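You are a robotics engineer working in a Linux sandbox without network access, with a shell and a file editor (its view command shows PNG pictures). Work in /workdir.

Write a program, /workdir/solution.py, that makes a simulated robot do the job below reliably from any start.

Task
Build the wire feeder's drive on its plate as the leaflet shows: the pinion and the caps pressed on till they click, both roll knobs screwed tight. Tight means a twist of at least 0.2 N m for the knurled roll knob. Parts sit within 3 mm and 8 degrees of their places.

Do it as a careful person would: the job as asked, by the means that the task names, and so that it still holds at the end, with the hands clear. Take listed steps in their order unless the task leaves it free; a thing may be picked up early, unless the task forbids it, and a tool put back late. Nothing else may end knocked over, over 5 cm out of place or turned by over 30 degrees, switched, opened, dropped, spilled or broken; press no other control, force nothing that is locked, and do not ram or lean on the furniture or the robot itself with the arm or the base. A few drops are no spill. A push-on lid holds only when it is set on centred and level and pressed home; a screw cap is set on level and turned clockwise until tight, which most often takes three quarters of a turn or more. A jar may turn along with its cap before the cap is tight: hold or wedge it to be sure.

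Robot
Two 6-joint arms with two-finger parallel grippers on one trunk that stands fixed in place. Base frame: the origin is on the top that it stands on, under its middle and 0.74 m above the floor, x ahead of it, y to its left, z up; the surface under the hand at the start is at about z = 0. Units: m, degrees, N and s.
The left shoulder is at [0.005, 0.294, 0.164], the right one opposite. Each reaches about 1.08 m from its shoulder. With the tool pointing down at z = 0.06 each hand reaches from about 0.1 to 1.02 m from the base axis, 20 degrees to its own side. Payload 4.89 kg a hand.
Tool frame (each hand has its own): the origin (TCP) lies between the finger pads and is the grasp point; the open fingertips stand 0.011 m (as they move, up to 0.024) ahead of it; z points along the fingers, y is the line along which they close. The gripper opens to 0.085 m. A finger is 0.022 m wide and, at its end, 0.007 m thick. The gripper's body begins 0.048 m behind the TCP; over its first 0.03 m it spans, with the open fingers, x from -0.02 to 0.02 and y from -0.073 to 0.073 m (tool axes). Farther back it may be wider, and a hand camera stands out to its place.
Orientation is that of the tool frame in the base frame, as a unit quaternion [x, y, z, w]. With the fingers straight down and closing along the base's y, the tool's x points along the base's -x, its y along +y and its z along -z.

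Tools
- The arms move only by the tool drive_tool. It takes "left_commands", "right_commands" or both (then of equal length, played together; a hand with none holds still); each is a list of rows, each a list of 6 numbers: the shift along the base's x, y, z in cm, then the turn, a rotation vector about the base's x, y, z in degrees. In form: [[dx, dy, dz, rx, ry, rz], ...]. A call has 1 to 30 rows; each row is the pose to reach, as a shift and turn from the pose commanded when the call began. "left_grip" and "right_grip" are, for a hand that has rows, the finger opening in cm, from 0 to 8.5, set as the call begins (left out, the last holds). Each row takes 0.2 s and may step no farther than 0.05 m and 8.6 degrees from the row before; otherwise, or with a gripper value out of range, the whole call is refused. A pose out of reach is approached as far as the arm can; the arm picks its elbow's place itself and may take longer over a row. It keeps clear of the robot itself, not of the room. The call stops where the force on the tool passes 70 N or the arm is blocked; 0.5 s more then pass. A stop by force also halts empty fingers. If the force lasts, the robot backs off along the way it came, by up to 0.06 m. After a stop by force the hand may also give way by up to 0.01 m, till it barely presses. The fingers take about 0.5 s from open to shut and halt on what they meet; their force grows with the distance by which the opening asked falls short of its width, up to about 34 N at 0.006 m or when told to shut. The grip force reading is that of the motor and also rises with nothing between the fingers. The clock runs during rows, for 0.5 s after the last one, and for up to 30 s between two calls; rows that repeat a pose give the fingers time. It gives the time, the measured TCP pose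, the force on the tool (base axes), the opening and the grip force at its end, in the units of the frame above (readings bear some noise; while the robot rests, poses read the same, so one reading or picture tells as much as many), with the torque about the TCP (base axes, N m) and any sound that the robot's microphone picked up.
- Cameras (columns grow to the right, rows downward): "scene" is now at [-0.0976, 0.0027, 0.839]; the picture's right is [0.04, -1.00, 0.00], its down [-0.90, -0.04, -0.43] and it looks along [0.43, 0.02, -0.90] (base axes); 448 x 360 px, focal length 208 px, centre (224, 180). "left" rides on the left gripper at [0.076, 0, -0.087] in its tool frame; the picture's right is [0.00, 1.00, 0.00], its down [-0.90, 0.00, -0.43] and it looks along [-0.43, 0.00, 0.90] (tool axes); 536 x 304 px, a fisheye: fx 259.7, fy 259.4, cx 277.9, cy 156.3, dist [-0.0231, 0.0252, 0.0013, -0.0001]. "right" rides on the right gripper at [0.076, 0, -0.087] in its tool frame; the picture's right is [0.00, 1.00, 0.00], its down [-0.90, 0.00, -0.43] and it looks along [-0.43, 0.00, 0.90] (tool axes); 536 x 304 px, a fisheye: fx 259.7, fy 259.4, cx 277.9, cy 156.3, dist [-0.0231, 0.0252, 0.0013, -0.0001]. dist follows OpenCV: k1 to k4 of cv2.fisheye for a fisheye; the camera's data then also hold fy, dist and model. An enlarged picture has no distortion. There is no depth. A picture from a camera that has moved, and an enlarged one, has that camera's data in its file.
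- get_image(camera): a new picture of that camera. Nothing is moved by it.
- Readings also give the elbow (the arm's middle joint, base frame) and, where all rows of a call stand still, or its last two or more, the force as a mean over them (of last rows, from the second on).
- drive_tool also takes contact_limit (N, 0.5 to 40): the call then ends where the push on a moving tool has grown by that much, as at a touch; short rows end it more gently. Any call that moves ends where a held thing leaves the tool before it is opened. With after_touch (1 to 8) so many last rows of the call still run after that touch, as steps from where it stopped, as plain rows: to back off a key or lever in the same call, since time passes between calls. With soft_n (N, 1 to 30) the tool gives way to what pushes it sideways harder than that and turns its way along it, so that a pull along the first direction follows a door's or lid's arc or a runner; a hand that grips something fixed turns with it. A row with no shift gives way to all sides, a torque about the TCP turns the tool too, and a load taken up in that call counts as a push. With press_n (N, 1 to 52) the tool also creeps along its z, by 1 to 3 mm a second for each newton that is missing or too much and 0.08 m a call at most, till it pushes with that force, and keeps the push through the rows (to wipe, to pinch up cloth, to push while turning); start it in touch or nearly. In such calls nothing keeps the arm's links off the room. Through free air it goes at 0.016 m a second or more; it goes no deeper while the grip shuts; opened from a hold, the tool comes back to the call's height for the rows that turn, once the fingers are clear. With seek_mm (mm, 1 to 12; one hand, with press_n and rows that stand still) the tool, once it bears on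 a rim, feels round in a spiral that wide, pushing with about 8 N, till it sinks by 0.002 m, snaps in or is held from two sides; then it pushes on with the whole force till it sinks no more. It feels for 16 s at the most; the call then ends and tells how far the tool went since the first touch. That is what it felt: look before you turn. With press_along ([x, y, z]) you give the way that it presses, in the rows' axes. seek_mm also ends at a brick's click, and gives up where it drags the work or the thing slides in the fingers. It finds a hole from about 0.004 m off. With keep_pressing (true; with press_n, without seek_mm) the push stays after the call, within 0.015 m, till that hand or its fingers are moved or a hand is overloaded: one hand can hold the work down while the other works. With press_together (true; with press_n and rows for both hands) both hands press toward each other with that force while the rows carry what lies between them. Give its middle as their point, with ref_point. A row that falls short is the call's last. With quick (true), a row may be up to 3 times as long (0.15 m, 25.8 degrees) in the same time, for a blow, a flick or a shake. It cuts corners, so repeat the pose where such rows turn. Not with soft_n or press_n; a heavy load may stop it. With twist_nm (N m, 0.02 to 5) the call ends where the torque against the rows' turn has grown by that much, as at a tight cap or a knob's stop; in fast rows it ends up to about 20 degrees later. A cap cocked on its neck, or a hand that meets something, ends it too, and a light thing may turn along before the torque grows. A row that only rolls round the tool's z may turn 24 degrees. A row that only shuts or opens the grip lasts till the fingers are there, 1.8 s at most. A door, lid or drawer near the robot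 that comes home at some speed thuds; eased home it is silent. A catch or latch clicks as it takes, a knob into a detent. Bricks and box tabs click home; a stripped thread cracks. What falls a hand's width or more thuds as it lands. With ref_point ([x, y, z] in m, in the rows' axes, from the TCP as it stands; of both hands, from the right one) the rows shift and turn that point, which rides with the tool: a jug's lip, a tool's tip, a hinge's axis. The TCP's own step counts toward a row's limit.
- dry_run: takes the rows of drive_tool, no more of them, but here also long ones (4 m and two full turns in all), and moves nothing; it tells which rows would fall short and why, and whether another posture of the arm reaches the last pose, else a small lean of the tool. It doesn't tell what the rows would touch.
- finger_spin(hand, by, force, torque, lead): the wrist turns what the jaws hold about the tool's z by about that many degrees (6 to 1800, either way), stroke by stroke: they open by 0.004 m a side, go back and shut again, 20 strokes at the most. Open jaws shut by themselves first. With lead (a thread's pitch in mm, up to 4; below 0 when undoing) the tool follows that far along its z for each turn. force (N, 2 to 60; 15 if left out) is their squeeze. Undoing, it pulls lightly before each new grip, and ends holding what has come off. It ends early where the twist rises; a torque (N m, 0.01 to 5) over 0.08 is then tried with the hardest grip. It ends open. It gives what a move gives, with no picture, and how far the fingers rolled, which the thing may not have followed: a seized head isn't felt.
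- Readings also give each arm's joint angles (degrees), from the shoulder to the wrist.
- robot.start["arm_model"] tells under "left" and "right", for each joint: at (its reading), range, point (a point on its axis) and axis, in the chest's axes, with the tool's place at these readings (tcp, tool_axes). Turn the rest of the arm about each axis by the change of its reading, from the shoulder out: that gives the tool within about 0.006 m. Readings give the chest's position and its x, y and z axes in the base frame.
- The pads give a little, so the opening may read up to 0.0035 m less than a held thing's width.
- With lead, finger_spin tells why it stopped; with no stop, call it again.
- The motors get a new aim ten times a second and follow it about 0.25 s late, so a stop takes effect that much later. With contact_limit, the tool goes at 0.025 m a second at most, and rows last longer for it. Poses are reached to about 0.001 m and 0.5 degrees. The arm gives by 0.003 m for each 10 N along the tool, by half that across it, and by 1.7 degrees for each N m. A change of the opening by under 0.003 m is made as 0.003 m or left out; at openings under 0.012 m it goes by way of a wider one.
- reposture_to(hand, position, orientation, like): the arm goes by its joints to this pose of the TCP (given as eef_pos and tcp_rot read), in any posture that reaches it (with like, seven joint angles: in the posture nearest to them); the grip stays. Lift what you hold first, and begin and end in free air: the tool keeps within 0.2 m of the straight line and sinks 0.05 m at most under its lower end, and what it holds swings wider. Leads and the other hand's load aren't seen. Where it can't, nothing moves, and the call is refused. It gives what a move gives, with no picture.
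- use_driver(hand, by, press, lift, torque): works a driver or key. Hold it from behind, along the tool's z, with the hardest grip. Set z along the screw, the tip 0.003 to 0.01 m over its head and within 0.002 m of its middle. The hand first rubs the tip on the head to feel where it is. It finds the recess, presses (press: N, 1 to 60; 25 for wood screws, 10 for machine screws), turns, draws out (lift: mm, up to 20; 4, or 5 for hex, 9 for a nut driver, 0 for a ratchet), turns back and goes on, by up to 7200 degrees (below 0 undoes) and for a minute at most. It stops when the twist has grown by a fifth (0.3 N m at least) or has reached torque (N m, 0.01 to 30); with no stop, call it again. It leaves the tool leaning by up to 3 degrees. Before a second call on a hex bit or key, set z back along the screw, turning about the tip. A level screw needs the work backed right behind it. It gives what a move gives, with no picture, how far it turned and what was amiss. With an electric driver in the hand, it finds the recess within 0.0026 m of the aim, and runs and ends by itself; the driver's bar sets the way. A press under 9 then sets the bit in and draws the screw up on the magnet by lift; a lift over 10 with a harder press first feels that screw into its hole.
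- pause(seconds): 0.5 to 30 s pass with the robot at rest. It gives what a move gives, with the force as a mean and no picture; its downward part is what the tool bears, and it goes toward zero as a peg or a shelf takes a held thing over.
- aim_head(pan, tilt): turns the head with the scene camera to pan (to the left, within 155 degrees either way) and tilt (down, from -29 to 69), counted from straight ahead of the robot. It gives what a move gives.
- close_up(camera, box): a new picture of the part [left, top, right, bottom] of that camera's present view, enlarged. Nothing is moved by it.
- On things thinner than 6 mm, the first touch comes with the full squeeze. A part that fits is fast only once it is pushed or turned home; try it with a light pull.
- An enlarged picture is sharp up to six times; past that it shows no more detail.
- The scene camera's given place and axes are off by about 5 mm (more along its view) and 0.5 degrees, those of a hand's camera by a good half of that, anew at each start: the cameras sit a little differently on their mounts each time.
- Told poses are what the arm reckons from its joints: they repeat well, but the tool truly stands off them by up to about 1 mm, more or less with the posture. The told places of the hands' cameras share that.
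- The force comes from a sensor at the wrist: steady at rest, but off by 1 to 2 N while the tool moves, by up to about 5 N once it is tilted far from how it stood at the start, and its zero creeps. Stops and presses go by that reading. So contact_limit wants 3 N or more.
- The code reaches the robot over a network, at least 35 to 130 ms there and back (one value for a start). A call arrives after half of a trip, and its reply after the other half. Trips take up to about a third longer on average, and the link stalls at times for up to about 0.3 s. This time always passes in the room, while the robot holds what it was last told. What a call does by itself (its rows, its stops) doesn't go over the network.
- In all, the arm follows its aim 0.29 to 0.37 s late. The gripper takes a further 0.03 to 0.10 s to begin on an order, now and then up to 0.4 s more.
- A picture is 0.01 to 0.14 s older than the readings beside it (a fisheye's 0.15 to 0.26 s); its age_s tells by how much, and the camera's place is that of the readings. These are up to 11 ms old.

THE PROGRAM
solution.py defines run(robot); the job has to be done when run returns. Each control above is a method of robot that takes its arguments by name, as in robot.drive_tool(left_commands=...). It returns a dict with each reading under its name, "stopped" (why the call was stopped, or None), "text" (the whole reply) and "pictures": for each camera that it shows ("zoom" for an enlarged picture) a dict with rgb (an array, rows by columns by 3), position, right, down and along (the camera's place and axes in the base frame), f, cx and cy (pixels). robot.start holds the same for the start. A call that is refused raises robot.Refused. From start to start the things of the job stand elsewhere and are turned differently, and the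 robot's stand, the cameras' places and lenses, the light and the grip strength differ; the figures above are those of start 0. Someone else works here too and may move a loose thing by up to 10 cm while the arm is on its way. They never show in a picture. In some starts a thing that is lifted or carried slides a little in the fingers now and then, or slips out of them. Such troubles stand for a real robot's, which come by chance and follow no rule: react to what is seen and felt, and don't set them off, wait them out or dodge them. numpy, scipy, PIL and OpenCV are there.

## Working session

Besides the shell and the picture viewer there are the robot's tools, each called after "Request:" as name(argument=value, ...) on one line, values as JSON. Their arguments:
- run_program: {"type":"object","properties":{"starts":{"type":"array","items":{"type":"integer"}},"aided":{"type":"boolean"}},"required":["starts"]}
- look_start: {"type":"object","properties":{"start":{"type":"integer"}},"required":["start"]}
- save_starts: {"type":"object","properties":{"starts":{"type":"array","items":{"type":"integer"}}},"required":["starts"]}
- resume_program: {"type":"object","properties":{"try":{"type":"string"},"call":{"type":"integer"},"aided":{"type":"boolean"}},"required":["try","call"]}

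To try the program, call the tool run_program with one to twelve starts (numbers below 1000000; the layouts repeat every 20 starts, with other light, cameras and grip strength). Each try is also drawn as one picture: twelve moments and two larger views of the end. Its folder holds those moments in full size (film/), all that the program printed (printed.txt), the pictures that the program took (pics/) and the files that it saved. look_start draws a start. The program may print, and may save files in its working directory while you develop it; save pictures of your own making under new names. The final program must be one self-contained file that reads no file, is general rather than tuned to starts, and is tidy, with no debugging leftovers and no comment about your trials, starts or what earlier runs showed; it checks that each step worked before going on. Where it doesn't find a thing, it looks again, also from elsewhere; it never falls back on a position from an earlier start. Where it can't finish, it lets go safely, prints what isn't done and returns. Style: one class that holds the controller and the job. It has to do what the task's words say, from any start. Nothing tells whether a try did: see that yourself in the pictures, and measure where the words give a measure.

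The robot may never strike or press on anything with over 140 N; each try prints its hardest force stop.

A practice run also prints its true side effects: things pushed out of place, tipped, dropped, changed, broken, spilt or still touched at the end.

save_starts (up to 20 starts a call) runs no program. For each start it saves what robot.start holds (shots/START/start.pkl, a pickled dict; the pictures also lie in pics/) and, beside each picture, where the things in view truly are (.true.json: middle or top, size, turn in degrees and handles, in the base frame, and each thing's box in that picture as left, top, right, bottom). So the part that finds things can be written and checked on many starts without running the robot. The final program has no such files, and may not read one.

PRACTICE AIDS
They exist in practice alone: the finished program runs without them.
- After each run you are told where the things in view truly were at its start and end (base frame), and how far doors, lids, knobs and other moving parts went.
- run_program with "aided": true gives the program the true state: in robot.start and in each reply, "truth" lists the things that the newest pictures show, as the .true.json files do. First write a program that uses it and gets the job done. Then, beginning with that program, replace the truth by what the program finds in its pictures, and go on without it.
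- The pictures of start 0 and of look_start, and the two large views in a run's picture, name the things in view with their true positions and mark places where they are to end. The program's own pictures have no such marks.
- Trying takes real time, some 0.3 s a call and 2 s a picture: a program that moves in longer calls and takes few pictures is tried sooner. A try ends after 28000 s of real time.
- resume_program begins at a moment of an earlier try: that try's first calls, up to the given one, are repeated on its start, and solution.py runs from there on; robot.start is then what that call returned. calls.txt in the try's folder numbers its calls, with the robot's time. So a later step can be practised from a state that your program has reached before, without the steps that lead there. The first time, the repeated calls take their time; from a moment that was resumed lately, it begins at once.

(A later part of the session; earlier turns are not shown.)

```bash
cd /workdir && sed -n 1,400p src/control.py
```

```text
SIDE = {"left": 1, "right": -1}
OTHER = {"left": "right", "right": "left"}
OPEN = 0.085
TRAVEL_HEIGHT = 0.165
UP = np.array([0, 0, 1.0, 0, 0])
HOVER = 0.045
PICK_GAP, TIGHT_GAP, RELEASE_GAP = 0.010, 0.005, 0.0035
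LEAN_LIMITS = (-65, 45)
KNOB_PITCH_MM, KNOB_TWIST = 1.25, 0.3
ATTEMPTS = 10


def stance(position, yaw, lean=0.0):
    """A tool pose as x, y, z, yaw and lean; lean tips the fingers about their closing line, away from the camera."""
    return np.r_[position, yaw, lean].astype(float)


def frame_of(target):
    return pose(target[:3], turn("z", target[3]) @ turn("y", 180 - target[4]))


def stance_of(tool, near_yaw):
    yaw = np.degrees(np.arctan2(-tool[0, 1], tool[1, 1]))
    return stance(tool[:3, 3], near_yaw + (yaw - near_yaw + 180) % 360 - 180,
                  np.degrees(np.arctan2(-tool[2, 0], -tool[2, 2])))


def lifted(target):
    """The stance, drawn back along the fingers to the height at which the empty hand travels."""
    fingers = frame_of(target)[:3, 2]
    return stance(target[:3] + fingers * max(0.0, TRAVEL_HEIGHT - target[2]) / fingers[2], *target[3:])


def righting(up):
    """The lean that brings a held part most nearly upright, given its up in the tool's axes, and the tilt left."""
    wanted = np.degrees(np.arctan2(-up[0], -up[2]))
    lean = np.clip((wanted + 190) % 360 - 190, *LEAN_LIMITS)
    return lean, np.degrees(np.arccos(np.clip(frame_of(stance((0, 0, 0), 0, lean))[2, :3] @ up, -1, 1)))


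def check(condition, trouble):
    if not condition:
        raise RuntimeError(trouble)


class WireDriveBuilder:
    """Drives the robot and builds the wire drive."""

    def __init__(self, robot):
        self.robot = robot
        self.state = dict(robot.start)
        self.shoulder = {hand: np.array(robot.start["arm_model"][hand]["point"][0][:2]) for hand in SIDE}
        self.lens = {camera: view_of(picture) for camera, picture in robot.start["pictures"].items()}
        self.mount = {hand: inverse(self.tool(hand)) @ self.lens[hand].frame for hand in SIDE}
        self.mount_error = {hand: np.zeros(6) for hand in SIDE}
        self.scene_error = pose()
        self.hand = "left"
        self.sounds = []
        self.plate = {}
        self.leaflet = []
        self.loose = []
        self.fitted = []
        self.held = None
        self.astray = None
        self.unseen = np.zeros((0, 3))
        self.eyes = []
        self.failed_grasps = []

    # Controller: every motion is made by the working hand while the other one is parked.

    def call(self, control, **arguments):
        reply = getattr(self.robot, control)(**arguments)
        self.state.update(reply)
        self.sounds.append(str(reply.get("heard") or ""))
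        if self.held and self.opening() < 0.003:
            self.held = None
            raise RuntimeError("it slipped out of the fingers")
        return reply

    def tool(self, hand=None):
        hand = hand or self.hand
        return pose(self.state[hand + "_eef_pos"], Rotation.from_quat(self.state[hand + "_tcp_rot"]).as_matrix())

    def opening(self):
        return self.state[self.hand + "_gripper_width"]

    def here(self):
        angles = self.state[self.hand + "_joint angles"]
        return stance_of(self.tool(), SIDE[self.hand] * (angles[-1] - angles[0]))

    def heading(self, position):
        """The yaw of the arm's plane, with the wrist at this position."""
        dx, dy = position[:2] - self.shoulder[self.hand]
        return np.degrees(np.arctan2(dy, dx) + SIDE[self.hand] * np.arcsin(min(0.7, 0.134 / np.hypot(dx, dy))))

    def wrist(self, tool):
        """The middles of the three housings of the wrist, from the hand backward."""
        centre = moved(tool, (0, 0, -0.243))
        sideways = turn("z", self.heading(centre))[:, 1]
        inward = centre + 0.1 * unit(np.cross(sideways, tool[:3, 2]))
        return np.array([centre, inward, inward + 0.127 * SIDE[self.hand] * sideways])

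    def stance_for(self, tool):
        return stance_of(tool, self.heading(moved(tool, (0, 0, -0.243))))

    def strain(self, target):
        """How far (degrees) the wrist is turned from its middle; endless where the arm cannot fold or turn so far."""
        centre = moved(frame_of(target), (0, 0, -0.243))
        turned = abs(target[3] - self.heading(centre))
        return turned if turned < 168 and np.linalg.norm(centre[:2] - self.shoulder[self.hand]) > 0.25 else np.inf

    def room(self, target, opening, obstacles):
        """The clearance that hand and wrist have at this stance."""
        tool = frame_of(target)
        return min(distance(moved(tool, hand_shape(round(opening / MM)).hull), obstacles, 0.008),
                   distance(self.wrist(tool), obstacles, 0.063) - 0.055)

    def raised(self, target):
        """The stance, no lower than hand and load need to pass over the parts, the assembly and the leaflet."""
        tool = frame_of(target)
        points = [moved(tool, hand_shape(round(self.opening() / MM)).hull)]
        points += [self.wrist(tool) + (x, 0, -0.05) for x in (-0.04, 0.04)]
        points += [moved(tool @ self.held.relative, self.held.kind.corners)] if self.held else []
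        points = np.vstack(points)
        floor = np.where(self.over_plate(points, 0.015), ASSEMBLY_HEIGHT + 0.01, 0.043)
        for _, leaflet in self.leaflet:
            x, y, _ = moved(inverse(leaflet), points).T
            floor = np.maximum(floor, (np.abs(x) < 0.235) * np.minimum(1.71 * (y + 0.015), 0.285))
        return target + UP * max(0.0, np.max(floor - points[:, 2]))

    def over_plate(self, points, margin):
        return np.all(np.abs(moved(inverse(self.plate[self.hand]), points)[..., :2]) < PLATE_HALF + margin, -1)

    def divided(self, route, step, swing):
        """Small steps along the route that never cut closer past the arm's foot than its corners do."""
        points, foot = [route[0]], self.shoulder[self.hand]
        for target in route[1:]:
            change = target - points[-1]
            count = int(np.ceil(max(np.linalg.norm(change[:3]) / step, np.hypot(*change[3:]) / swing, 0.1)))
            line = np.linspace(points[-1], target, count + 1)
            radii = np.linalg.norm(line[:, :2] - foot, axis=1, keepdims=True)
            line[:, :2] = foot + (line[:, :2] - foot) * np.maximum(1, min(radii[0, 0], radii[-1, 0], 0.3) / radii)
            points += list(line[1:])
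        return points

    def rows_to(self, targets):
        tool = self.tool()
        turns = Rotation.from_matrix([frame_of(target)[:3, :3] @ tool[:3, :3].T for target in targets])
        return np.hstack([(np.array(targets)[:, :3] - tool[:3, 3]) * 100, turns.as_rotvec(degrees=True)])

    def drive(self, rows, opening=None, **options):
        options[self.hand + "_commands"] = np.round(rows, 4).tolist()
        if opening is not None:
            options[self.hand + "_grip"] = float(np.clip(opening, 0, OPEN) * 100)
        return self.call("drive_tool", **options)

    def move(self, *route, opening=None, step=0.035, **options):
        """Moves through the stances; false if the hand was stopped or fell short."""
        points = self.divided([self.here(), *route], step, 7.5)[1:]
        while points:
            batch, points = points[:22], points[22:]
            reply = self.drive(self.rows_to(batch + ([] if points else batch[-1:])), opening, **options)
            if reply["stopped"] or np.linalg.norm(self.here()[:3] - batch[-1][:3]) > 0.006:
                return False
        return True

    def travel(self, target, opening=None):
        """Goes to the stance over everything that stands in between."""
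        ends = [self.here(), target] if self.held else [lifted(self.here()), lifted(target)]
        line = np.array(self.divided(ends, 0.03, 7))
        heights = np.pad([self.raised(way)[2] for way in line], 1, mode="edge")
        line[:, 2] = np.maximum.reduce([heights[:-2], heights[1:-1], heights[2:]])
        arrived = self.move(ends[0], *line, ends[1], target, opening=opening)
        almost = not self.state["stopped"] and np.linalg.norm(self.here()[:3] - target[:3]) < 0.03
        check(arrived or almost and self.move(target), "the hand was held up on its way")

    def settle(self, target):
        for _ in range(3):
            error = np.abs(self.here() - target)
            if np.all(error < (0.2 * MM, 0.2 * MM, 0.8 * MM, 0.3, 0.3)):
                break
            self.move(target)

    def feel_down(self, target):
        """Goes down to the stance till something is touched; gives how far above it the hand stopped."""
        self.move(target - UP * MM, step=0.003, contact_limit=6)
        return self.here()[2] - target[2]

    def press(self, force, **options):
        self.drive(np.zeros((8, 6)), press_n=force, press_along=[0, 0, -1], **options)

        self.drive(np.zeros((3, 6)), opening)

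    def reaches(self, *targets):
        """Whether the arm can take up these stances in turn, well clear of the leaflet."""
        if any(self.room(way, OPEN, self.leaflet) < 0.007 for target in targets for way in (target + UP * HOVER, lifted(target))):
            return False
        route = [lifted(self.here())] + [way for target in targets for way in (lifted(target), target, lifted(target))]
        rows = self.rows_to(self.divided([self.here(), *route[:-1]], 1.0, 60)[1:])
        for before, row in zip(rows[:-1, 3:], rows[1:, 3:]):
            row[:] = min((row + laps * unit(row) for laps in (-360, 0, 360)), key=lambda way: np.linalg.norm(way - before))
        return "every row is in reach" in self.robot.dry_run(**{self.hand + "_commands": rows.tolist()})["text"]

    def park(self):
        place = stance((0.40, SIDE[self.hand] * 0.42, 0.33), 0)
        if np.linalg.norm(self.here()[:3] - place[:3]) > 0.01:
            self.move(*([self.raised(lifted(self.here() + UP * 0.02))] if self.plate else []), place)

    def work_with(self, hand):
        if hand != self.hand:
            self.park()
            self.hand = hand

    def nearer_hand(self, point):
        return min(SIDE, key=lambda hand: np.linalg.norm(point[:2] - self.shoulder[hand]) - 0.1 * (hand == self.hand))

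    # Seeing

    def close_up(self, point, size):
        """An enlarged picture from the hand's camera that shows about size (m) round the point."""
        lens, error = self.lens[self.hand], self.mount_error[self.hand]
        camera = nudged(self.tool() @ self.mount[self.hand], error)
        height, width = lens.rgb.shape[:2]
        half = int(np.clip(lens.focal[0] * np.arctan(size / 2 / np.linalg.norm(point - camera[:3, 3])),
                           width / 12, height / 2))
        u, v = np.clip(pixels(lens, point, camera), half, (width - half, height - half)).astype(int).tolist()
        reply = self.robot.close_up(camera=self.hand, box=[u - half, v - half, u + half, v + half])
        view = view_of(reply["pictures"]["zoom"])
        view.told, view.frame = view.frame, nudged(view.frame, error)
        view.robot = [(hand_shape(round(self.opening() / MM)), self.tool())]
        return view

    def scene_view(self, centre, half_x, half_y):
        """An enlarged picture of a level rectangle from the head's camera."""
        lens = self.lens["scene"]
        size = np.array(lens.rgb.shape[1::-1])
        corners = pixels(lens, [np.add(centre, (x, y, 0)) for x in (-half_x, half_x) for y in (-half_y, half_y)])
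        half = min(0.5, np.max(np.ptp(corners, axis=0) / size) / 2) * size
        middle = np.clip((corners.min(0) + corners.max(0)) / 2, half, size - half)
        reply = self.robot.close_up(camera="scene", box=np.r_[middle - half, middle + half].astype(int).tolist())
        view = view_of(reply["pictures"]["zoom"])
        view.frame = self.scene_error @ view.frame
        for hand, side in SIDE.items():
            arm = flat(*self.shoulder[hand], 0, -side * self.state[hand + "_joint angles"][0])
            view.robot.append((upper_arm_shape(side, moved(inverse(arm), self.state[hand + "_elbow"])[::2] / MM), arm))
        return view

    def facing(self, point, yaw, lean, range_):
        """The stance from which the hand's camera looks straight at the point from that far."""
        camera = frame_of(stance((0, 0, 0), yaw, lean)) @ self.mount[self.hand]
        return stance(point - camera[:3, 2] * range_ - camera[:3, 3], yaw, lean)

    def fitted_bodies(self):
        return [(seat.kind.body, self.plate[self.hand] @ seat.frame) for seat in self.fitted]

    def assembly(self):
        return [(PLATE, self.plate[self.hand]), (PLATE_STAND, self.plate[self.hand])] + self.fitted_bodies()

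    def surroundings(self):
        return [(MAST, pose())] + self.leaflet + [(ARM_FOOT, flat(*foot, 0)) for foot in self.shoulder.values()]

    def fixtures(self):
        return self.assembly() + self.surroundings()

    def obstacles(self, but=None):
        return self.fixtures() + [(TABLE, pose())] + [(part.kind.body, part.frame) for part in self.loose if part is not but]

    def find_fixtures(self):
        """Finds the plate and the leaflet, and how the cameras truly sit."""
        for hand in SIDE:
            self.hand = hand
            self.park()
        for tilt, reach, half in ((None, 0.16, 0.3), (64, 0.24, 0.36), (56, 0.3, 0.45)):
            if tilt:
                self.call("aim_head", pan=0, tilt=tilt)
                self.lens["scene"] = view_of(self.robot.get_image(camera="scene")["pictures"]["scene"])
            seen, quality = find_plate(self.scene_view((0.42, 0, 0.08), 0.27, half), reach)
            if quality > 0.35:
                break
        check(quality > 0.35, "the plate was not found")
        self.plate = {hand: seen for hand in SIDE}
        for hand in SIDE:
            self.work_with(hand)
            self.calibrate(self.plate[OTHER[hand]])
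        self.park()
        plate = self.plate[self.hand]
        self.scene_error = plate @ inverse(seen)
        self.leaflet = [(LEAFLET_STAND, find_leaflet(self.scene_view(moved(plate, (0, 0.24, 0.05)), 0.2, 0.38), plate))]

    def calibrate(self, plate):
        """Finds the plate as this arm reckons it and the true seat of its camera, from several sides."""
        views, matches = [], []
        for yaw, lean, range_ in ((0, -22, 0.25), (50, 0, 0.23), (-30, 18, 0.21), (-110, 0, 0.23)):
            self.travel(self.facing(plate[:3, 3], yaw * SIDE[self.hand], lean, range_), OPEN)
            view = self.close_up(plate[:3, 3], 0.22)
            frame, _ = search(view, PLATE, spun(plate, (-2, 0, 2)), 0.01 if views else 0.02, 0.002)
            frame, quality = fit([view], PLATE, frame, (5, 5, 5, 1, 1, 2), (4, 3, 2, 1.2, 0.8))
            if quality > 0.3:
                plate = plate if views else flat(*frame[:2, 3], PLATE_HEIGHT, yaw_of(frame))
                views.append(view)
                matches.append(find_edges(view, PLATE, frame, 0.7 * MM))
        check(len(views) > 1, "the hand's camera does not see the plate")

        def residuals(values):
            frame, mount, sways = nudged(plate, values[:6]), values[6:12], values[12:].reshape(-1, 6)
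            return np.concatenate([misfit(match, frame, nudged(nudged(view.told, mount), sway))
                                   for match, view, sway in zip(matches, views, sways)])

        spread = np.r_[0.01, 0.01, 0.002, 0.002, 0.002, 0.05, [0.004] * 3, [0.008] * 3,
                       ([0.0002] * 3 + [0.0004] * 3) * len(views)]
        values, weights = np.zeros(len(spread)), np.concatenate([match.weight for match in matches])
        for noise in (3, 1, 0.3, 0.15):
            values = solve(residuals, weights, values, spread, noise * MM)
        self.plate[self.hand], self.mount_error[self.hand] = nudged(plate, values[:6]), values[6:12]

    def observe(self, view):
        """Brings the list of loose parts up to date with a view; gives its guesses at the part that is astray."""
        view = coarser(view, landing(view, view.centre, 0), 0.8 * MM)
        in_sight = bench_pixels(view) & ~grown(silhouette(view, self.surroundings()), 1)
        bench = in_sight & ~grown(silhouette(view, self.assembly()), 1)
        if bench.sum() < 500:
            return []
        labels = colour_labels(view, bench)
        fallen = list(spot_fallen(view, labels, in_sight, self.assembly(), self.astray)) if self.astray else []
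        found = [part for part in [*spot_standing(view, labels, bench, self.fixtures()), *fallen] if part.score > 0.42]
        hidden_parts = [part for part in self.loose if shown(view, bench, part.kind, part.frame) < 0.97]
        self.loose = distinct(sorted(found + hidden_parts, key=lambda part: -part.score - 0.2 * any(part is new for new in found)))
        self.unseen = self.unseen[~on_mask(view, ~grown(~bench, 22), self.unseen)]
        return sorted(fallen, key=lambda part: -part.score)

    def look_at(self, point):
        """Looks round a point with the nearer hand's camera, from a fresh side from which little of it is hidden."""
        self.work_with(self.nearer_hand(point))
        point = np.r_[point[:2], (PLATE_HEIGHT + 0.02) * self.over_plate(point, -0.004)]
        patch = point + np.vstack([ring((0, 0, 2), radius, count=12) for radius in (20, 40)]) * MM
        outward = np.degrees(np.arctan2(*(point[:2] - self.shoulder[self.hand])[::-1]))
        fixtures, choices = self.fixtures(), []
        for yaw, lean in product(range(-160, 161, 40), (0, -12, -28, -45, -58)):
            target = self.facing(point, outward + yaw, lean, 0.29)
            if np.isfinite(self.strain(target)):
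                eye = (frame_of(target) @ self.mount[self.hand])[:3, 3]
                stale = sum(np.exp(-np.sum((eye - earlier) ** 2) / 0.12 ** 2) for earlier in self.eyes[-3:])
                choices.append((hidden(patch, eye, fixtures).mean() + 0.4 * stale + abs(yaw) / 2000 + abs(lean + 12) / 1000, target))
        for _, target in sorted(choices, key=lambda choice: choice[0])[:25]:
            if self.room(target, OPEN, fixtures) > 0.007 and self.reaches(target):
                self.travel(target, OPEN)
                view = self.close_up(point, 0.28)
                view.guesses = self.observe(view)
                self.eyes.append(view.frame[:3, 3])
                return view
        return None

    def survey(self, enough, likely=(0.2, 0)):
        """Looks over the bench from the head, then with the hands where that is hidden, till enough is found."""
        spots, fixtures = np.mgrid[0.10:0.57:0.02, -0.54:0.55:0.02, 0:1].reshape(3, -1).T, self.fixtures()
        self.unseen = spots = spots[[distance([spot + (0, 0, 0.01)], fixtures) > 0.012 for spot in spots]]
        self.park()
        for x, y in sorted(product((0.22, 0.47), (-0.42, -0.14, 0.14, 0.42)), key=lambda tile: np.hypot(*np.subtract(tile, likely))):
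            if not enough():
                self.observe(self.scene_view((x, y, 0), 0.15, 0.17))
        for _ in range(2):
            for x in (-0.05, 0.05):
                if self.astray and not enough():
                    self.look_at(moved(self.plate[self.hand], (x, 0, 0)))
            for _ in range(16):
                if len(self.unseen) and not enough():
                    gaps = np.linalg.norm(self.unseen[:, None] - self.unseen, axis=2)
                    best = np.argmax(np.sum(gaps < 0.09, 1) / (0.3 + np.linalg.norm(self.unseen[:, :2] - likely, axis=1)) ** 2)
                    spot, self.unseen = self.unseen[best], self.unseen[gaps[best] > 0.05]
                    self.look_at(spot)
            self.unseen = spots

    def known(self, part_kind):
        return [part for part in self.loose if part.kind is part_kind]

    def accounted_for(self, part_kind):
        return len(self.known(part_kind)) >= sum(seat.kind is part_kind for seat in SEATS[len(self.fitted):])

    def forget(self, part):
        self.loose = [other for other in self.loose if other is not part]

    def examine(self, part, first):
        """Looks from a second side at a part that may have fallen; gives it as it lies, or None if it is not there."""
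        point = middle_of(part)
        second = self.look_at(point)
        check(second, "it cannot be looked at")
        poses = [triangulate(pair, guess, self.fixtures() + [(TABLE, pose())]) for pair in ([first, second], [second, first])
                 for guess in [guess for guess in pair[0].guesses if np.linalg.norm(middle_of(guess) - point) < 0.035][:6]]
        self.loose = [other for other in self.loose if np.linalg.norm(middle_of(other) - point) > 0.035 or other.kind is not part.kind]
        part = max(poses, key=lambda found: found.score, default=None)
        if part is None or part.score < 0.3:
            return None
        if standing(part):
            part.frame = flat(*part.frame[:2, 3], 0, yaw_of(part.frame))
        self.loose = distinct([part] + self.loose)
        return part
```

```bash
cd /workdir && sed -n 400,740p src/control.py
```

```text
    def find(self, part_kind):
        """The part of this kind that is to be taken next, freshly seen from near."""
        for _ in range(6):
            if not self.known(part_kind):
                self.astray = part_kind
                self.survey(lambda: self.known(part_kind))
            if not self.known(part_kind):
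                break
            point = middle_of(min(self.known(part_kind),
                                  key=lambda part: (standing(part), np.linalg.norm(middle_of(part) - self.here()[:3]))))
            for _ in range(2):
                view = self.look_at(point)
                part = min(self.known(part_kind), key=lambda part: np.linalg.norm(middle_of(part) - point), default=None)
                if view and part and np.linalg.norm(middle_of(part) - point) < 0.12:
                    part = self.examine(part, view) if self.astray else part
                    if part:
                        return part
                    break
        raise LookupError(f"no {part_kind.name} is to be seen")

    # Planning

    def clearance(self, grasp, part):
        """The room that the hand has on its way down to a grasp and while it shuts."""
        others, least = self.obstacles(but=part), np.inf
        everything, opening = others + [(part.kind.body, part.frame)], grasp.hold.width + grasp.gap
        for height, width, obstacles in ((0, opening, everything), (0, grasp.hold.width, [(TABLE, pose())]),
                                         (0.012, opening, everything), (HOVER, OPEN, others)):
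            if least > -MM:
                least = min(least, self.room(grasp.stance + UP * height, width, obstacles))
        return least

    def upright_grasps(self, part):
        """The ways to take a standing part from straight above, best first."""
        grasps = []
        for rank, hold in enumerate(part.kind.grips):
            point = moved(part.frame, hold.tips) + (0, 0, tip_reach(hold.width))
            for yaw in range(0, 360, 10) if hold.closing is None else yaw_of(part.frame) + hold.closing + np.array([-90, 90]):
                target = self.stance_for(frame_of(stance(point, yaw)))
                grasp = Record(hold=hold, stance=target, gap=PICK_GAP, relative=inverse(frame_of(target)) @ part.frame)
                if np.isfinite(self.strain(target)) and (clear := self.clearance(grasp, part)) > MM:
                    grasp.merit = min(clear / MM, 4) - 2 * rank - self.strain(target) / 100 - self.misgiving(target)
                    grasps.append(grasp)
        return sorted(grasps, key=lambda grasp: -grasp.merit)

    def any_grasps(self, part):
        """The ways to take a part however it lies; those by which it can be set upright have the most merit."""
        up = part.frame[:3, 2]
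        for rank, hold in enumerate(part.kind.grips):
            line = up if hold.closing is None else part.frame[:3, :3] @ turn("z", hold.closing)[:, 0]
            for yaw in np.degrees(np.arctan2(line[1], line[0])) + np.arange(0, 360, 10):
                skew = np.degrees(np.arcsin(min(1, abs(line @ turn("z", yaw)[:, 1]))))
                skew = skew if hold.closing is None else 90 - skew
                for lean in (0, 15, -15, 28, -28, 37, -40, 45, -50, -60) if skew < 25 else ():
                    tool = frame_of(stance(moved(part.frame, hold.centre), yaw, lean)) @ pose((0, 0, -tip_reach(hold.width)))
                    target, (final_lean, tilt) = self.stance_for(tool), righting(up @ tool[:3, :3])
                    merit = -(rank + skew / 8 + tilt / 8 + (lean ** 2 + final_lean ** 2) / 1800
                              + self.strain(target) / 100 + self.misgiving(target))
                    for aside, depth, gap in product((0, 6, -6), (8, 5, 2.5), (PICK_GAP, TIGHT_GAP)) if np.isfinite(merit) else ():
                        yield Record(hold=hold, gap=gap, stance=np.r_[moved(tool, (aside * MM, 0, depth * MM)), target[3:]],
                                     merit=merit + depth / 5 - abs(aside) / 6 - (gap < PICK_GAP))

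    def misgiving(self, target):
        """Counts against a grasp that is like one that has failed."""
        return 1.5 * sum(np.all(np.abs(target - failed) < (0.02, 0.02, 0.02, 25, 12)) for failed in self.failed_grasps)

    def placings(self, grasp, goals, obstacles):
        """The ways to bring a part, held by this grasp, to one of the goal poses, best first."""
        ways = []
        for goal in goals:
            target = self.stance_for(goal @ inverse(grasp.relative))
            if np.isfinite(self.strain(target)):
                clear = self.room(target, grasp.hold.width + RELEASE_GAP, obstacles)
                ways.append(Record(goal=goal, stance=target, clear=clear, merit=2 * min(clear / MM, 3) - self.strain(target) / 100))
        return sorted(ways, key=lambda way: -way.merit)

    def seatings(self, grasp, seat):
        goals = spun(self.plate[self.hand] @ seat.frame, np.arange(0, 360, seat.kind.symmetry or 2))
        return self.placings(grasp, goals, self.fixtures())

    def plan_fitting(self, part, seat):
        """An upright grasp that also suits the seat; None if there is none."""
        grasps = self.upright_grasps(part) if standing(part) else []
        plans = [(grasp, way) for grasp in (grasps if part.kind.symmetry else grasps[:3])
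                 for way in self.seatings(grasp, seat)[:2] if way.clear > -0.3 * MM]
        return next((grasp for grasp, way in sorted(plans, key=lambda plan: -plan[0].merit - plan[1].merit)[:6]
                     if self.reaches(grasp.stance, way.stance)), None)

    def plan_moving(self, part):
        """The best grasp, leaning if need be, by which a part can be put in a better place; None if there is none."""
        best, out_of_reach = None, set()
        for grasp in sorted(self.any_grasps(part), key=lambda grasp: -grasp.merit):
            attitude = tuple(grasp.stance[3:])
            if best and grasp.merit < best.merit:
                break
            if attitude not in out_of_reach and (clear := self.clearance(grasp, part)) > -MM:
                grasp.merit -= 0.4 * max(0.0, 4 - clear / MM) + 4 * max(0.0, 1.5 - clear / MM)
                if best is None or grasp.merit > best.merit:
                    if self.reaches(grasp.stance):
                        best = grasp
                    else:
                        out_of_reach.add(attitude)
        return best

    def spare_place(self):
        """How to set the held part down, as upright as may be, on a clear patch of the bench well within reach."""
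        held, obstacles = self.held, self.obstacles()
        things = [body for body in obstacles if body[0] is not TABLE]
        spots = [moved(flat(*self.shoulder[self.hand], 0, -SIDE[self.hand] * angle), (radius, 0, 0))
                 for radius in np.arange(0.3, 0.47, 0.02) for angle in range(-12, 80, 4)]
        spots.sort(key=lambda spot: 0.03 * np.linalg.norm(spot - self.here()[:3]) - distance([spot + (0, 0, 0.008)], things, 0.08))
        for share, spot in product((1, 0.8, 0.5), spots[:12]):
            tool = frame_of(stance((0, 0, 0), 0, share * righting(held.relative[:3, 2])[0]))
            frame = tool @ held.relative
            lowest = min(moved(frame, held.kind.corners)[:, 2].min(), moved(tool, hand_shape(round(self.opening() / MM)).hull)[:, 2].min())
            goal = pose(spot - np.r_[moved(frame, held.kind.middle)[:2], lowest]) @ frame
            for way in self.placings(held, spun(goal, np.arange(0, 360, 20), held.kind.middle), obstacles)[:3]:
                if way.clear > 0 and self.reaches(way.stance):
                    return way
        raise RuntimeError("there is no room to set it down")

    # The job

    def pick(self, part, grasp):
        part_kind, hold, upright = part.kind, grasp.hold, standing(part)
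        self.travel(grasp.stance + UP * HOVER, OPEN)
        view = self.close_up(middle_of(part), 2 * part_kind.radius + 0.04)
        frame, quality = locate(view, part_kind, part.frame, 0.009, (3, 3, 0.3, 0, 0, 4) if upright else (3, 3, 0.5, 3, 3, 4),
                                self.fixtures(), pose(middle_of(part)))
        self.forget(part)
        self.eyes.clear()
        self.failed_grasps.append(grasp.stance)
        check(quality > 0.35, "it is no longer where it was seen")
        turned = yaw_of(frame @ inverse(part.frame)) if part_kind.symmetry else 0
        target = grasp.stance + np.r_[moved(frame, hold.centre) - moved(part.frame, hold.centre), turned, 0]
        self.move(target + UP * 0.034, opening=hold.width + grasp.gap)
        check(self.feel_down(target + UP * MM) < 2 * MM, "something is in the fingers' way")
        self.set_grip(0)
        if abs(self.opening() - hold.width) > (0.005 if upright else 0.6 * hold.width):
            self.release()
            raise RuntimeError("it is not in the fingers")
        self.held = Record(kind=part_kind, hold=hold, relative=inverse(self.tool()) @ frame)
        if not self.move(self.here() + UP * HOVER, **({} if upright else {"contact_limit": 15})):
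            self.release()
            raise RuntimeError("it is caught on something")
        self.failed_grasps.pop()

    def release(self, gap=RELEASE_GAP):
        self.held = None
        self.set_grip(self.opening() + gap)
        self.move(self.here() + UP * HOVER)

    def set_aside(self):
        """Sets the held part down on a clear patch of the bench."""
        way = self.spare_place()
        self.travel(self.raised(way.stance))
        self.feel_down(way.stance - UP * 0.005)
        self.loose.append(Record(kind=self.held.kind, frame=way.goal, score=0.0))
        self.release(PICK_GAP)

    def let_go(self):
        """Leaves the hand empty and clear."""
        if self.held:
            self.move(self.raised(self.here()), contact_limit=15)
            self.set_aside()
        self.move(self.raised(self.here()))

    def fetch(self, seat):
        """Takes a part for the seat, first setting it up in the open if it cannot be taken the right way."""
        for _ in range(6):
            part = self.find(seat.kind)
            self.work_with(self.nearer_hand(middle_of(part)))
            if grasp := self.plan_fitting(part, seat):
                return self.pick(part, grasp)
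            if not (grasp := self.plan_moving(part)):
                self.work_with(OTHER[self.hand])
                grasp = self.plan_moving(part)
            check(grasp, "the fingers cannot get at it")
            self.pick(part, grasp)
            self.set_aside()
        raise RuntimeError("it could not be taken in a grip that suits its place")

    def aim(self, goal):
        """Sees the held part and the plate in one picture; gives the stance that has the part at the goal."""
        held, tool, plate = self.held, self.tool(), self.plate[self.hand]
        basis = tool @ pose(moved(held.relative, held.hold.centre))
        frame, play = tool @ held.relative, 2.5
        if held.hold.closing is not None:
            askew = (yaw_of(frame) - self.here()[3] + 45) % 90 - 45
            frame, play = spun(frame, [-askew], held.hold.centre)[0], 0.2
        view = self.close_up(moved(frame, held.kind.middle), 0.1)
        frame, quality = locate(view, held.kind, frame, 0.009, (0.15, 1, 3, 0.3, 0.7, play), (), basis, tool[:3, 1:3].T)
        check(quality > 0.35, "it has shifted in the fingers")
        held.relative = inverse(tool) @ frame
        if not held.kind.symmetry:
            goal = flat(*goal[:3, 3], yaw_of(frame))
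        return stance_of(self.plate_shift(view, held.kind, frame) @ goal @ inverse(held.relative), self.here()[3])

    def plate_shift(self, view, part_kind, frame):
        """What takes the plate from where the arm reckons it to where a view shows it, past a part with this pose."""
        plate = self.plate[self.hand]
        seen, _ = fit([view], PLATE, plate, (0.7, 0.7, 0.4, 0.05, 0.05, 0.15), (1.2, 0.8, 0.6),
                      [(part_kind.body, frame)] + self.fitted_bodies())
        return seen @ inverse(plate)

    def insert(self, seat):
        """Lowers the held part on to its pin or into its pocket; gives its pose there and the stance for that."""
        ways = self.seatings(self.held, seat)
        way = next((way for way in ways[:6] if way.clear > -1.5 * MM and self.reaches(way.stance)), None)
        check(way, "its place cannot be reached in this grip")
        home, above = way.stance, UP * (seat.entry + 0.006)
        slack = {None: 2.0, "press": 4.0, "screw": 9.5}[seat.kind.fastening] * MM
        self.travel(self.raised(home + above))
        for feeling in ({}, {"seek_mm": 3}, {"seek_mm": 5}):
            self.move(home + above + UP * 0.004, contact_limit=6)
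            home = self.aim(way.goal)
            self.settle(home + above)
            high, before = self.feel_down(home), np.inf
            while slack < high < before - MM:
                self.press(10, **feeling)
                high, before, feeling = self.here()[2] - home[2], high, {}
            if high <= slack:
                return way.goal, home
            self.move(self.here() + UP * (above[2] - high))
        raise RuntimeError("it does not go on to its place")

    def clicked(self):
        return any("snap" in sound or "click" in sound for sound in self.sounds)

    def push(self, seat, force):
        """Pushes a part down with the shut fingertips."""
        top = moved(self.plate[self.hand] @ seat.frame, (0, 0, seat.kind.corners[:, 2].max()))
        target = stance(top + (0, 0, tip_reach(0)), self.here()[3])
        self.travel(target + UP * (seat.entry + 0.01), 0)
        self.feel_down(target - UP * 0.003)
        self.press(force)
        self.move(self.here() + UP * 0.02)

    def press_on(self, seat):
        self.press(30)
        self.release()
        for force in (40, 50):
            if not self.clicked():
                self.push(seat, force)
        check(self.clicked(), "it did not click")

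    def screw_on(self, home):
        self.press(5)
        self.held = None
        for _ in range(5):
            reply = self.call("finger_spin", hand=self.hand, by=720, force=20, torque=KNOB_TWIST, lead=KNOB_PITCH_MM)
            tight = "twist" in (reply["stopped"] or "")
            if tight:
                break
            if self.here()[2] < home[2]:
                self.move(self.here() + UP * (home[2] - self.here()[2]))
        self.move(self.here() + UP * HOVER)
        check(tight, "it did not get tight")

    def seated(self, seat, goal):
        """Looks whether a part sits at the goal."""
        self.move(lifted(self.here()), opening=OPEN)
        view = self.close_up(moved(goal, seat.kind.middle), 2 * seat.kind.radius + 0.06)
        shift = self.plate_shift(view, seat.kind, goal)
        others = [(body, shift @ frame) for body, frame in self.assembly()]
        frame, quality = locate(view, seat.kind, shift @ goal, 0, (0.5, 0.5, 2, 1, 1, 4), others, axes=np.eye(3)[2:])
        return quality > 0.45 and np.linalg.norm((frame - shift @ goal)[:3, 3]) < 2.8 * MM

    def feel_seated(self, hold, home):
        """Takes hold of a part at its seat once more and bears down on it."""
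        self.travel(home + UP * HOVER, hold.width + RELEASE_GAP)
        there = self.feel_down(home + UP * MM) < 2 * MM
        if there:
            self.set_grip(0)
            there = abs(self.opening() - hold.width) < 0.002
        if there:
            self.press(15)
            there = self.here()[2] - home[2] < 0.003
        self.release()
        check(there, "it does not sit at its place")

    def install(self, seat):
        self.fetch(seat)
        hold = self.held.hold
        self.sounds.clear()
        goal, home = self.insert(seat)
        if seat.kind.fastening == "press":
            self.press_on(seat)
        elif seat.kind.fastening == "screw":
            self.screw_on(home)
        else:
            self.release()
        if not self.seated(seat, goal):
            self.feel_seated(hold, home)
        self.fitted.append(seat)

    def recover(self, part_kind):
        """After a step that went wrong: empties the hand, and looks for the part if it has gone astray."""
        place = moved(self.tool(), (0, 0, 0.02))
        self.let_go()
        if not self.accounted_for(part_kind):
            self.astray = part_kind
            self.look_at(place)
        if not self.accounted_for(part_kind):
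            self.survey(lambda: self.accounted_for(part_kind), place[:2])

    def complete(self, seat):
        if self.astray is not seat.kind:
            self.astray = None
        for attempt in range(ATTEMPTS):
            try:
                if attempt:
                    self.recover(seat.kind)
                return self.install(seat)
            except (RuntimeError, self.robot.Refused) as trouble:
                print(f"{seat.name}: {trouble}")
        raise LookupError(f"the {seat.name} could not be fitted")

    def build(self):
        try:
            self.find_fixtures()
            self.survey(lambda: all(self.accounted_for(part_kind) for part_kind in KINDS))
            for seat in SEATS:
                self.complete(seat)
        except (LookupError, RuntimeError, self.robot.Refused) as trouble:
            print(f"Stopped: {trouble}")
        with suppress(RuntimeError, self.robot.Refused):
            if self.held:
                self.let_go()
        self.held = None
        self.park()
        missing = [seat.name for seat in SEATS[len(self.fitted):]]
        print("Not done: " + ", ".join(missing) if missing else "The wire drive is built.")


def run(robot):
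    WireDriveBuilder(robot).build()
```

```bash
cd /workdir && cat src/trace.py lib.py sheet.py data.py; cat tmp/det2.py
```

```text
# ---- development trace
import os, pickle, time, sys
T0 = time.time(); B = []; COUNT = [0]; TRUTH = [[]]
NAMES = {PINION.name: 'motor pinion', GEAR.name: 'roll gear', INLET.name: 'inlet wire guide', CENTRE.name: 'centre wire guide',
         OUTLET.name: 'outlet wire guide', FEED_ROLL.name: 'grooved feed roll', PRESSURE_ROLL.name: 'plain pressure roll', KNOB.name: 'knurled roll knob'}
LOG = open('log.txt', 'w', buffering=1)
def log(*a):
    print('%6.1f %5d' % (B[0].state['time_s'], time.time() - T0), *a, file=LOG)
def r1(v, k=1000): return (np.array(v) * k).round(1).tolist()
def overlay(view, items, tag):
    im = np.ascontiguousarray(view.rgb[..., ::-1]).copy()
    for body, frame, others in items:
        for u, v in pixels(view, moved(frame, body.points[contour(view, body, frame, others)])):
            cv2.circle(im, (int(round(u * 8)), int(round(v * 8))), 7, (0, 0, 255), -1, cv2.LINE_AA, 3)
    COUNT[0] += 1; cv2.imwrite('o%03d_%s.jpg' % (COUNT[0], tag), im, [1, 80]); return COUNT[0]
_locate = locate
def locate(view, k, frame, reach, spread, others, *a, **kw):
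    out, q = _locate(view, k, frame, reach, spread, others, *a, **kw)
    tag = sys._getframe(1).f_code.co_name
    n = overlay(view, [(k.looks[-1], out, others)], tag)
    pickle.dump((Record(frame=view.frame, focal=view.focal, centre=view.centre, lens=None, rgb=cv2.imencode('.png', view.rgb)[1]), k.name, frame, out, B[0].tool(), B[0].opening(), B[0].plate[B[0].hand], len(B[0].fitted)), open('v%03d.pkl' % n, 'wb'))
    m = moved(out, k.middle); ts = [t for t in TRUTH[0] if t['name'] == NAMES.get(k.name, k.name)]
    t = min(ts, key=lambda t: np.linalg.norm(t['centre'] - m), default=None)
    log('    locate', tag, 'o%d' % n, 'q %.2f' % q, 'shift', r1(out[:3, 3] - frame[:3, 3]), 'yaw %.1f' % yaw_of(out @ inverse(frame)), 'tilt %.1f' % np.degrees(np.arccos(min(1, out[2, 2]))), 'truth', t and (r1(t['centre'] - m), t['tilt']))
    return out, q
def traced(name, show):
    inner = getattr(WireDriveBuilder, name)
    def outer(self, *a, **k):
        try: out = inner(self, *a, **k)
        except RuntimeError as e:
            log('  !!', name, e); raise
        text = show(self, out, *a, **k)
        if text is not None: log(' ', name, text)
        return out
    setattr(WireDriveBuilder, name, outer)
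def show_call(s, out, control, **k):
    st = (out.get('stopped') or ''); st = '' if 'changed by as much' in st else st
    if st or out.get('heard') or control == 'finger_spin' or 'press_n' in k:
        return control, k.get('press_n'), st[:150], out.get('heard'), out.get('fingers rolled'), r1(s.here()[:3]), s.state[s.hand + '_ft_force'], s.opening()
def sx(t): return r1(t[:3]) + r1(t[3:], 1)
for name, show in dict(call=show_call,
        calibrate=lambda s, o, p: (s.hand, r1(s.plate[s.hand][:3, 3]), round(yaw_of(s.plate[s.hand]), 2), r1(s.mount_error[s.hand][:3])),
        survey=lambda s, o, e: (len(s.loose), s.all_found()),
        look_at=lambda s, o, p, *a: (s.hand, r1(p), sx(s.here()), len(s.loose), len(o)),
        plan_fitting=lambda s, o, p, seat: (o and (sx(o[0].stance), r1(o[0].clear), o[0].hold.width), round(p.score, 2)),
        plan_moving=lambda s, o, p: (o and (sx(o.stance), r1(o.clear)),),
        pick=lambda s, o, p, g: s.opening(), set_aside=lambda s, o: sx(s.here()),
        feel_down=lambda s, o, t: (r1(o), s.opening()), aim=lambda s, o, seat, g: (sx(o), r1(room(o, s.held.hold.width + RELEASE_GAP, s.fixtures()))),
        insert=lambda s, o, *a: None, seated=lambda s, o, *a: o, feel_seated=lambda s, o, *a: 'ok', push=lambda s, o, *a: '', let_go=lambda s, o: '', travel=lambda s, o, *a: None,
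        reaches=lambda s, o, *a: None if o else ('NO', [sx(t) for t in a])).items():
    traced(name, show)
_complete = WireDriveBuilder.complete
def complete(self, seat):
    n = SEATS.index(seat) if False else [i for i, x in enumerate(SEATS) if x is seat][0]
    if n < len(self.fitted): return
    self.call('pause', seconds=0.5)
    log('SEAT', n, seat.name)
    pickle.dump(dict(hand=self.hand, plate=self.plate, mount_error=self.mount_error, mount=self.mount, scene_error=self.scene_error, shoulder=self.shoulder, lens=self.lens,
                     leaflet=self.leaflet[0][1], loose=[(p.kind.name, p.frame, p.score) for p in self.loose], n=n), open('seat%02d.pkl' % n, 'wb'))
    _complete(self, seat)
WireDriveBuilder.complete = complete
def run(robot):
    close_up = robot.close_up
    def wrapped(**k):
        r = close_up(**k); TRUTH[0] = r.get('truth') or []; return r
    robot.close_up = wrapped
    if RESUME:
        now = dict(robot.start); robot.start = pickle.load(open('/workdir/shots/0/start.pkl', 'rb'))
    b = WireDriveBuilder(robot); B.append(b)
    if RESUME:
        d = pickle.load(open(RESUME, 'rb')); b.state.update(now); b.fitted = SEATS[:d.pop('n')]; b.leaflet = [(LEAFLET, d.pop('leaflet'))]
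        b.loose = [Record(kind=[k for k in KINDS if k.name == n][0], frame=f, score=sc) for n, f, sc in d.pop('loose')]
        b.__dict__.update(d); b.find_fixtures = lambda: None
        survey = b.survey
        def once(e): b.survey = survey
        b.survey = once
    if LAST is not None: del SEATS[LAST:]
    b.build(); log('END')
import sys; sys.path.insert(0,'/workdir')
from main import *
import json,glob,pickle,os,time
from sheet import sheet
def lv(f):
    j=json.load(open(f[:-4]+'.json')); j['rgb']=cv2.imread(f)[...,::-1]; v=view_of(j); v.json=j; return v
def draw(view,body,frame,others=(),scale=1,im=None,col=(0,0,255)):
    if im is None: im=cv2.resize(np.ascontiguousarray(view.rgb[...,::-1]),None,fx=scale,fy=scale,interpolation=cv2.INTER_CUBIC)
    idx=contour(view,body,frame,others)
    for u,v in (pixels(view,moved(frame,body.points[idx]))+0.5)*scale-0.5:
        cv2.circle(im,(int(round(u*8)),int(round(v*8))),7,col,-1,cv2.LINE_AA,3)
    return im
PAL=np.array([(160,200,220),(255,255,255),(0,0,0),(40,160,200),(0,255,255),(60,100,200),(0,0,255),(0,200,0),(255,0,0)],np.uint8)
def handview(run,n,hand):
    d=pickle.load(open(f'{run}/seat00.pkl','rb'))
    v=lv(f'{run}/pics/{n:03d}_zoom.png'); v.told=v.frame; v.frame=nudged(v.frame,d['mount_error'][hand]); return v,d
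def looks(run):
    """numbers of wide hand-camera pictures, with the time"""
    t=[float(l.split()[1]) for l in open(run+'/calls.txt') if 'close_up' in l]
    fs=sorted(glob.glob(run+'/pics/*zoom.json'),key=lambda f:int(os.path.basename(f).split('_')[0]))
    lg={}
    for l in open(run+'/log.txt'):
        if ' look_at ' in l: lg[float(l.split()[0])]='left' if "'left'" in l else 'right'
    out=[]
    for f,tt in zip(fs,t):
        j=json.load(open(f))
        if j['position'][2]<0.5 and j['f']<520:
            k=min(lg,key=lambda x:abs(x-tt))
            if abs(k-tt)<1.5: out.append((int(os.path.basename(f).split('_')[0]),tt,lg[k]))
    return out
import sys,cv2,numpy as np,glob,os
def sheet(files,cols=3,scale=1,rot=False,out='/workdir/tmp/a.png',label=True):
    ims=[]
    for f in files:
        im=cv2.imread(f) if isinstance(f,str) else f
        if rot: im=np.ascontiguousarray(im[::-1,::-1])
        im=cv2.resize(im,None,fx=scale,fy=scale,interpolation=cv2.INTER_CUBIC if scale>=1 else cv2.INTER_AREA)
        if label and isinstance(f,str): cv2.putText(im,os.path.basename(f)[:-4],(3,14),0,0.45,(255,0,255),1)
        ims.append(im)
    H=max(i.shape[0] for i in ims);W=max(i.shape[1] for i in ims)
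    rows=(len(ims)+cols-1)//cols
    o=np.zeros((rows*H,cols*W,3),np.uint8)
    for k,i in enumerate(ims): o[k//cols*H:k//cols*H+i.shape[0],k%cols*W:k%cols*W+i.shape[1]]=i
    cv2.imwrite(out,o)
if __name__=='__main__':
    import argparse
    a=argparse.ArgumentParser();a.add_argument('f',nargs='+');a.add_argument('-c',type=int,default=3);a.add_argument('-s',type=float,default=1);a.add_argument('-r',action='store_true');a.add_argument('-o',default='/workdir/tmp/a.png')
    a=a.parse_args(); sheet(a.f,a.c,a.s,a.r,a.o)
import sys; sys.path.insert(0,'/workdir')
from main import *
import pickle,glob
NAMES={'motor pinion':PINION,'roll gear':GEAR,'inlet wire guide':INLET,'centre wire guide':CENTRE,'outlet wire guide':OUTLET,'left pressure arm':LEFT_ARM,'right pressure arm':RIGHT_ARM,'spring tensioner':SPRING,'grooved feed roll':FEED_ROLL,'plain pressure roll':PRESSURE_ROLL,'knurled roll knob':KNOB,'axle cap':AXLE_CAP,'pivot cap':PIVOT_CAP}
def truth_part(t):
    k=NAMES[t['name']]; f=flat(*t['centre'][:2],t['centre'][2]-k.middle[2] if t['centre'][2]>0.04 else 0,t['yaw']); f[:2,3]-=(f[:3,:3]@k.middle)[:2]
    return Record(kind=k,frame=f)
def load(i):
    rec,truth,state=pickle.load(open(glob.glob(f'/workdir/runs/01[45]_start{i}/rec.pkl')[0],'rb'))
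    seen={}
    for t in truth+sum([r.get('truth') or [] for r in rec],[]): seen[t['name'],tuple(t['centre'])]=t
    views=[]
    for r in rec:
        if 'pic' in r: v=view_of(r['pic']); v.hand=[]
        else: v=r['view']; v.hand=[(hand_shape(85)[1],r['tool'])]
        v.arms=[(MAST,pose())]
        for h,sd in (('left',1),('right',-1)):
            base=flat(0.06,sd*0.42,0,-sd*state[h+'_joint angles'][0]); e=moved(inverse(base),state[h+'_elbow'])/MM
            b=upper_arm_shape(sd,e[[0,2]])
            if 'pic' not in r: b.solids=b.solids[:1]
            v.arms.append((b,base))
        v.tag=r['tag']; views.append(v)
    return views,[truth_part(t) for t in seen.values()]
import sys,time; sys.path.insert(0,'/workdir')
from data import *
import measure,collections
from sheet import sheet
fix=pickle.load(open('tmp/fix.pkl','rb')); bad=[]; good=collections.defaultdict(list)
for i in map(int,sys.argv[1:]):
    views,parts=load(i); pl,lf=fix[i]; t=time.time(); allp=[]; best={}
    for v in views[1:]:
        scr=[(PLATE_STAND,pl),(PLATE,pl),(LEAFLET,lf)]+v.hand+v.arms
        for p in spot_parts(v,scr):
            p.view=v; allp.append(p)
    allp=distinct(sorted(allp,key=lambda p:-p.score-0.1*(p.view.tag=='hand')))
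    mid=lambda p:moved(p.frame,p.kind.middle)[:2]
    left=list(parts); extra=[]
    for p in allp:
        m=[q for q in left if q.kind is p.kind and np.linalg.norm(mid(p)-mid(q))<0.02]
        if m:
            left=[q for q in left if q is not m[0]]; good[p.kind.name].append(p.score)
            dy=(yaw_of(p.frame)-yaw_of(m[0].frame)+p.kind.symmetry/2)%p.kind.symmetry-p.kind.symmetry/2 if p.kind.symmetry else 0
            if abs(dy)>8: print('   yaw',p.kind.name,round(dy),round(p.score,2)); bad.append(p)
        else:
            need=sum(s.kind is p.kind for s in SEATS)-sum(q.kind is p.kind for q in parts)-sum(q.kind is p.kind for q in extra)
            if need>0 and p.score>0.4: extra.append(p); good[p.kind.name].append(p.score)
            elif p.score>0.3: print('   false',p.kind.name,mid(p).round(3),round(p.score,2),round(p.edge,2),p.view.tag); bad.append(p)
    print(i,'missed',[(q.kind.name,mid(q).round(3)) for q in left],'total',len(parts)-len(left)+len(extra),round(time.time()-t,1),'s',[(p.kind.name[:5],round(float(np.linalg.norm(abs(mid(p))-(0.06,0.42))),3)) for p in extra if np.linalg.norm(abs(mid(p))-(0.06,0.42))<0.17])
for k,x in good.items(): print(k,np.sort(x)[:3].round(2),np.median(x).round(2))
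ims=[]
for p in sorted(bad,key=lambda p:-p.score)[:24]:
    v=p.view; im=measure.draw(v,p.kind.body,p.frame,(),2); c=(pixels(v,moved(p.frame,p.kind.middle))*2).astype(int)
    c=np.clip(c,0,np.array(im.shape[1::-1])); im=cv2.copyMakeBorder(im,150,150,150,150,0)[c[1]:c[1]+300,c[0]:c[0]+300].copy(); cv2.putText(im,f'{p.kind.name} {p.score:.2f}',(3,14),0,0.5,(255,0,255)); ims.append(im)
if ims: sheet(ims,6)
```

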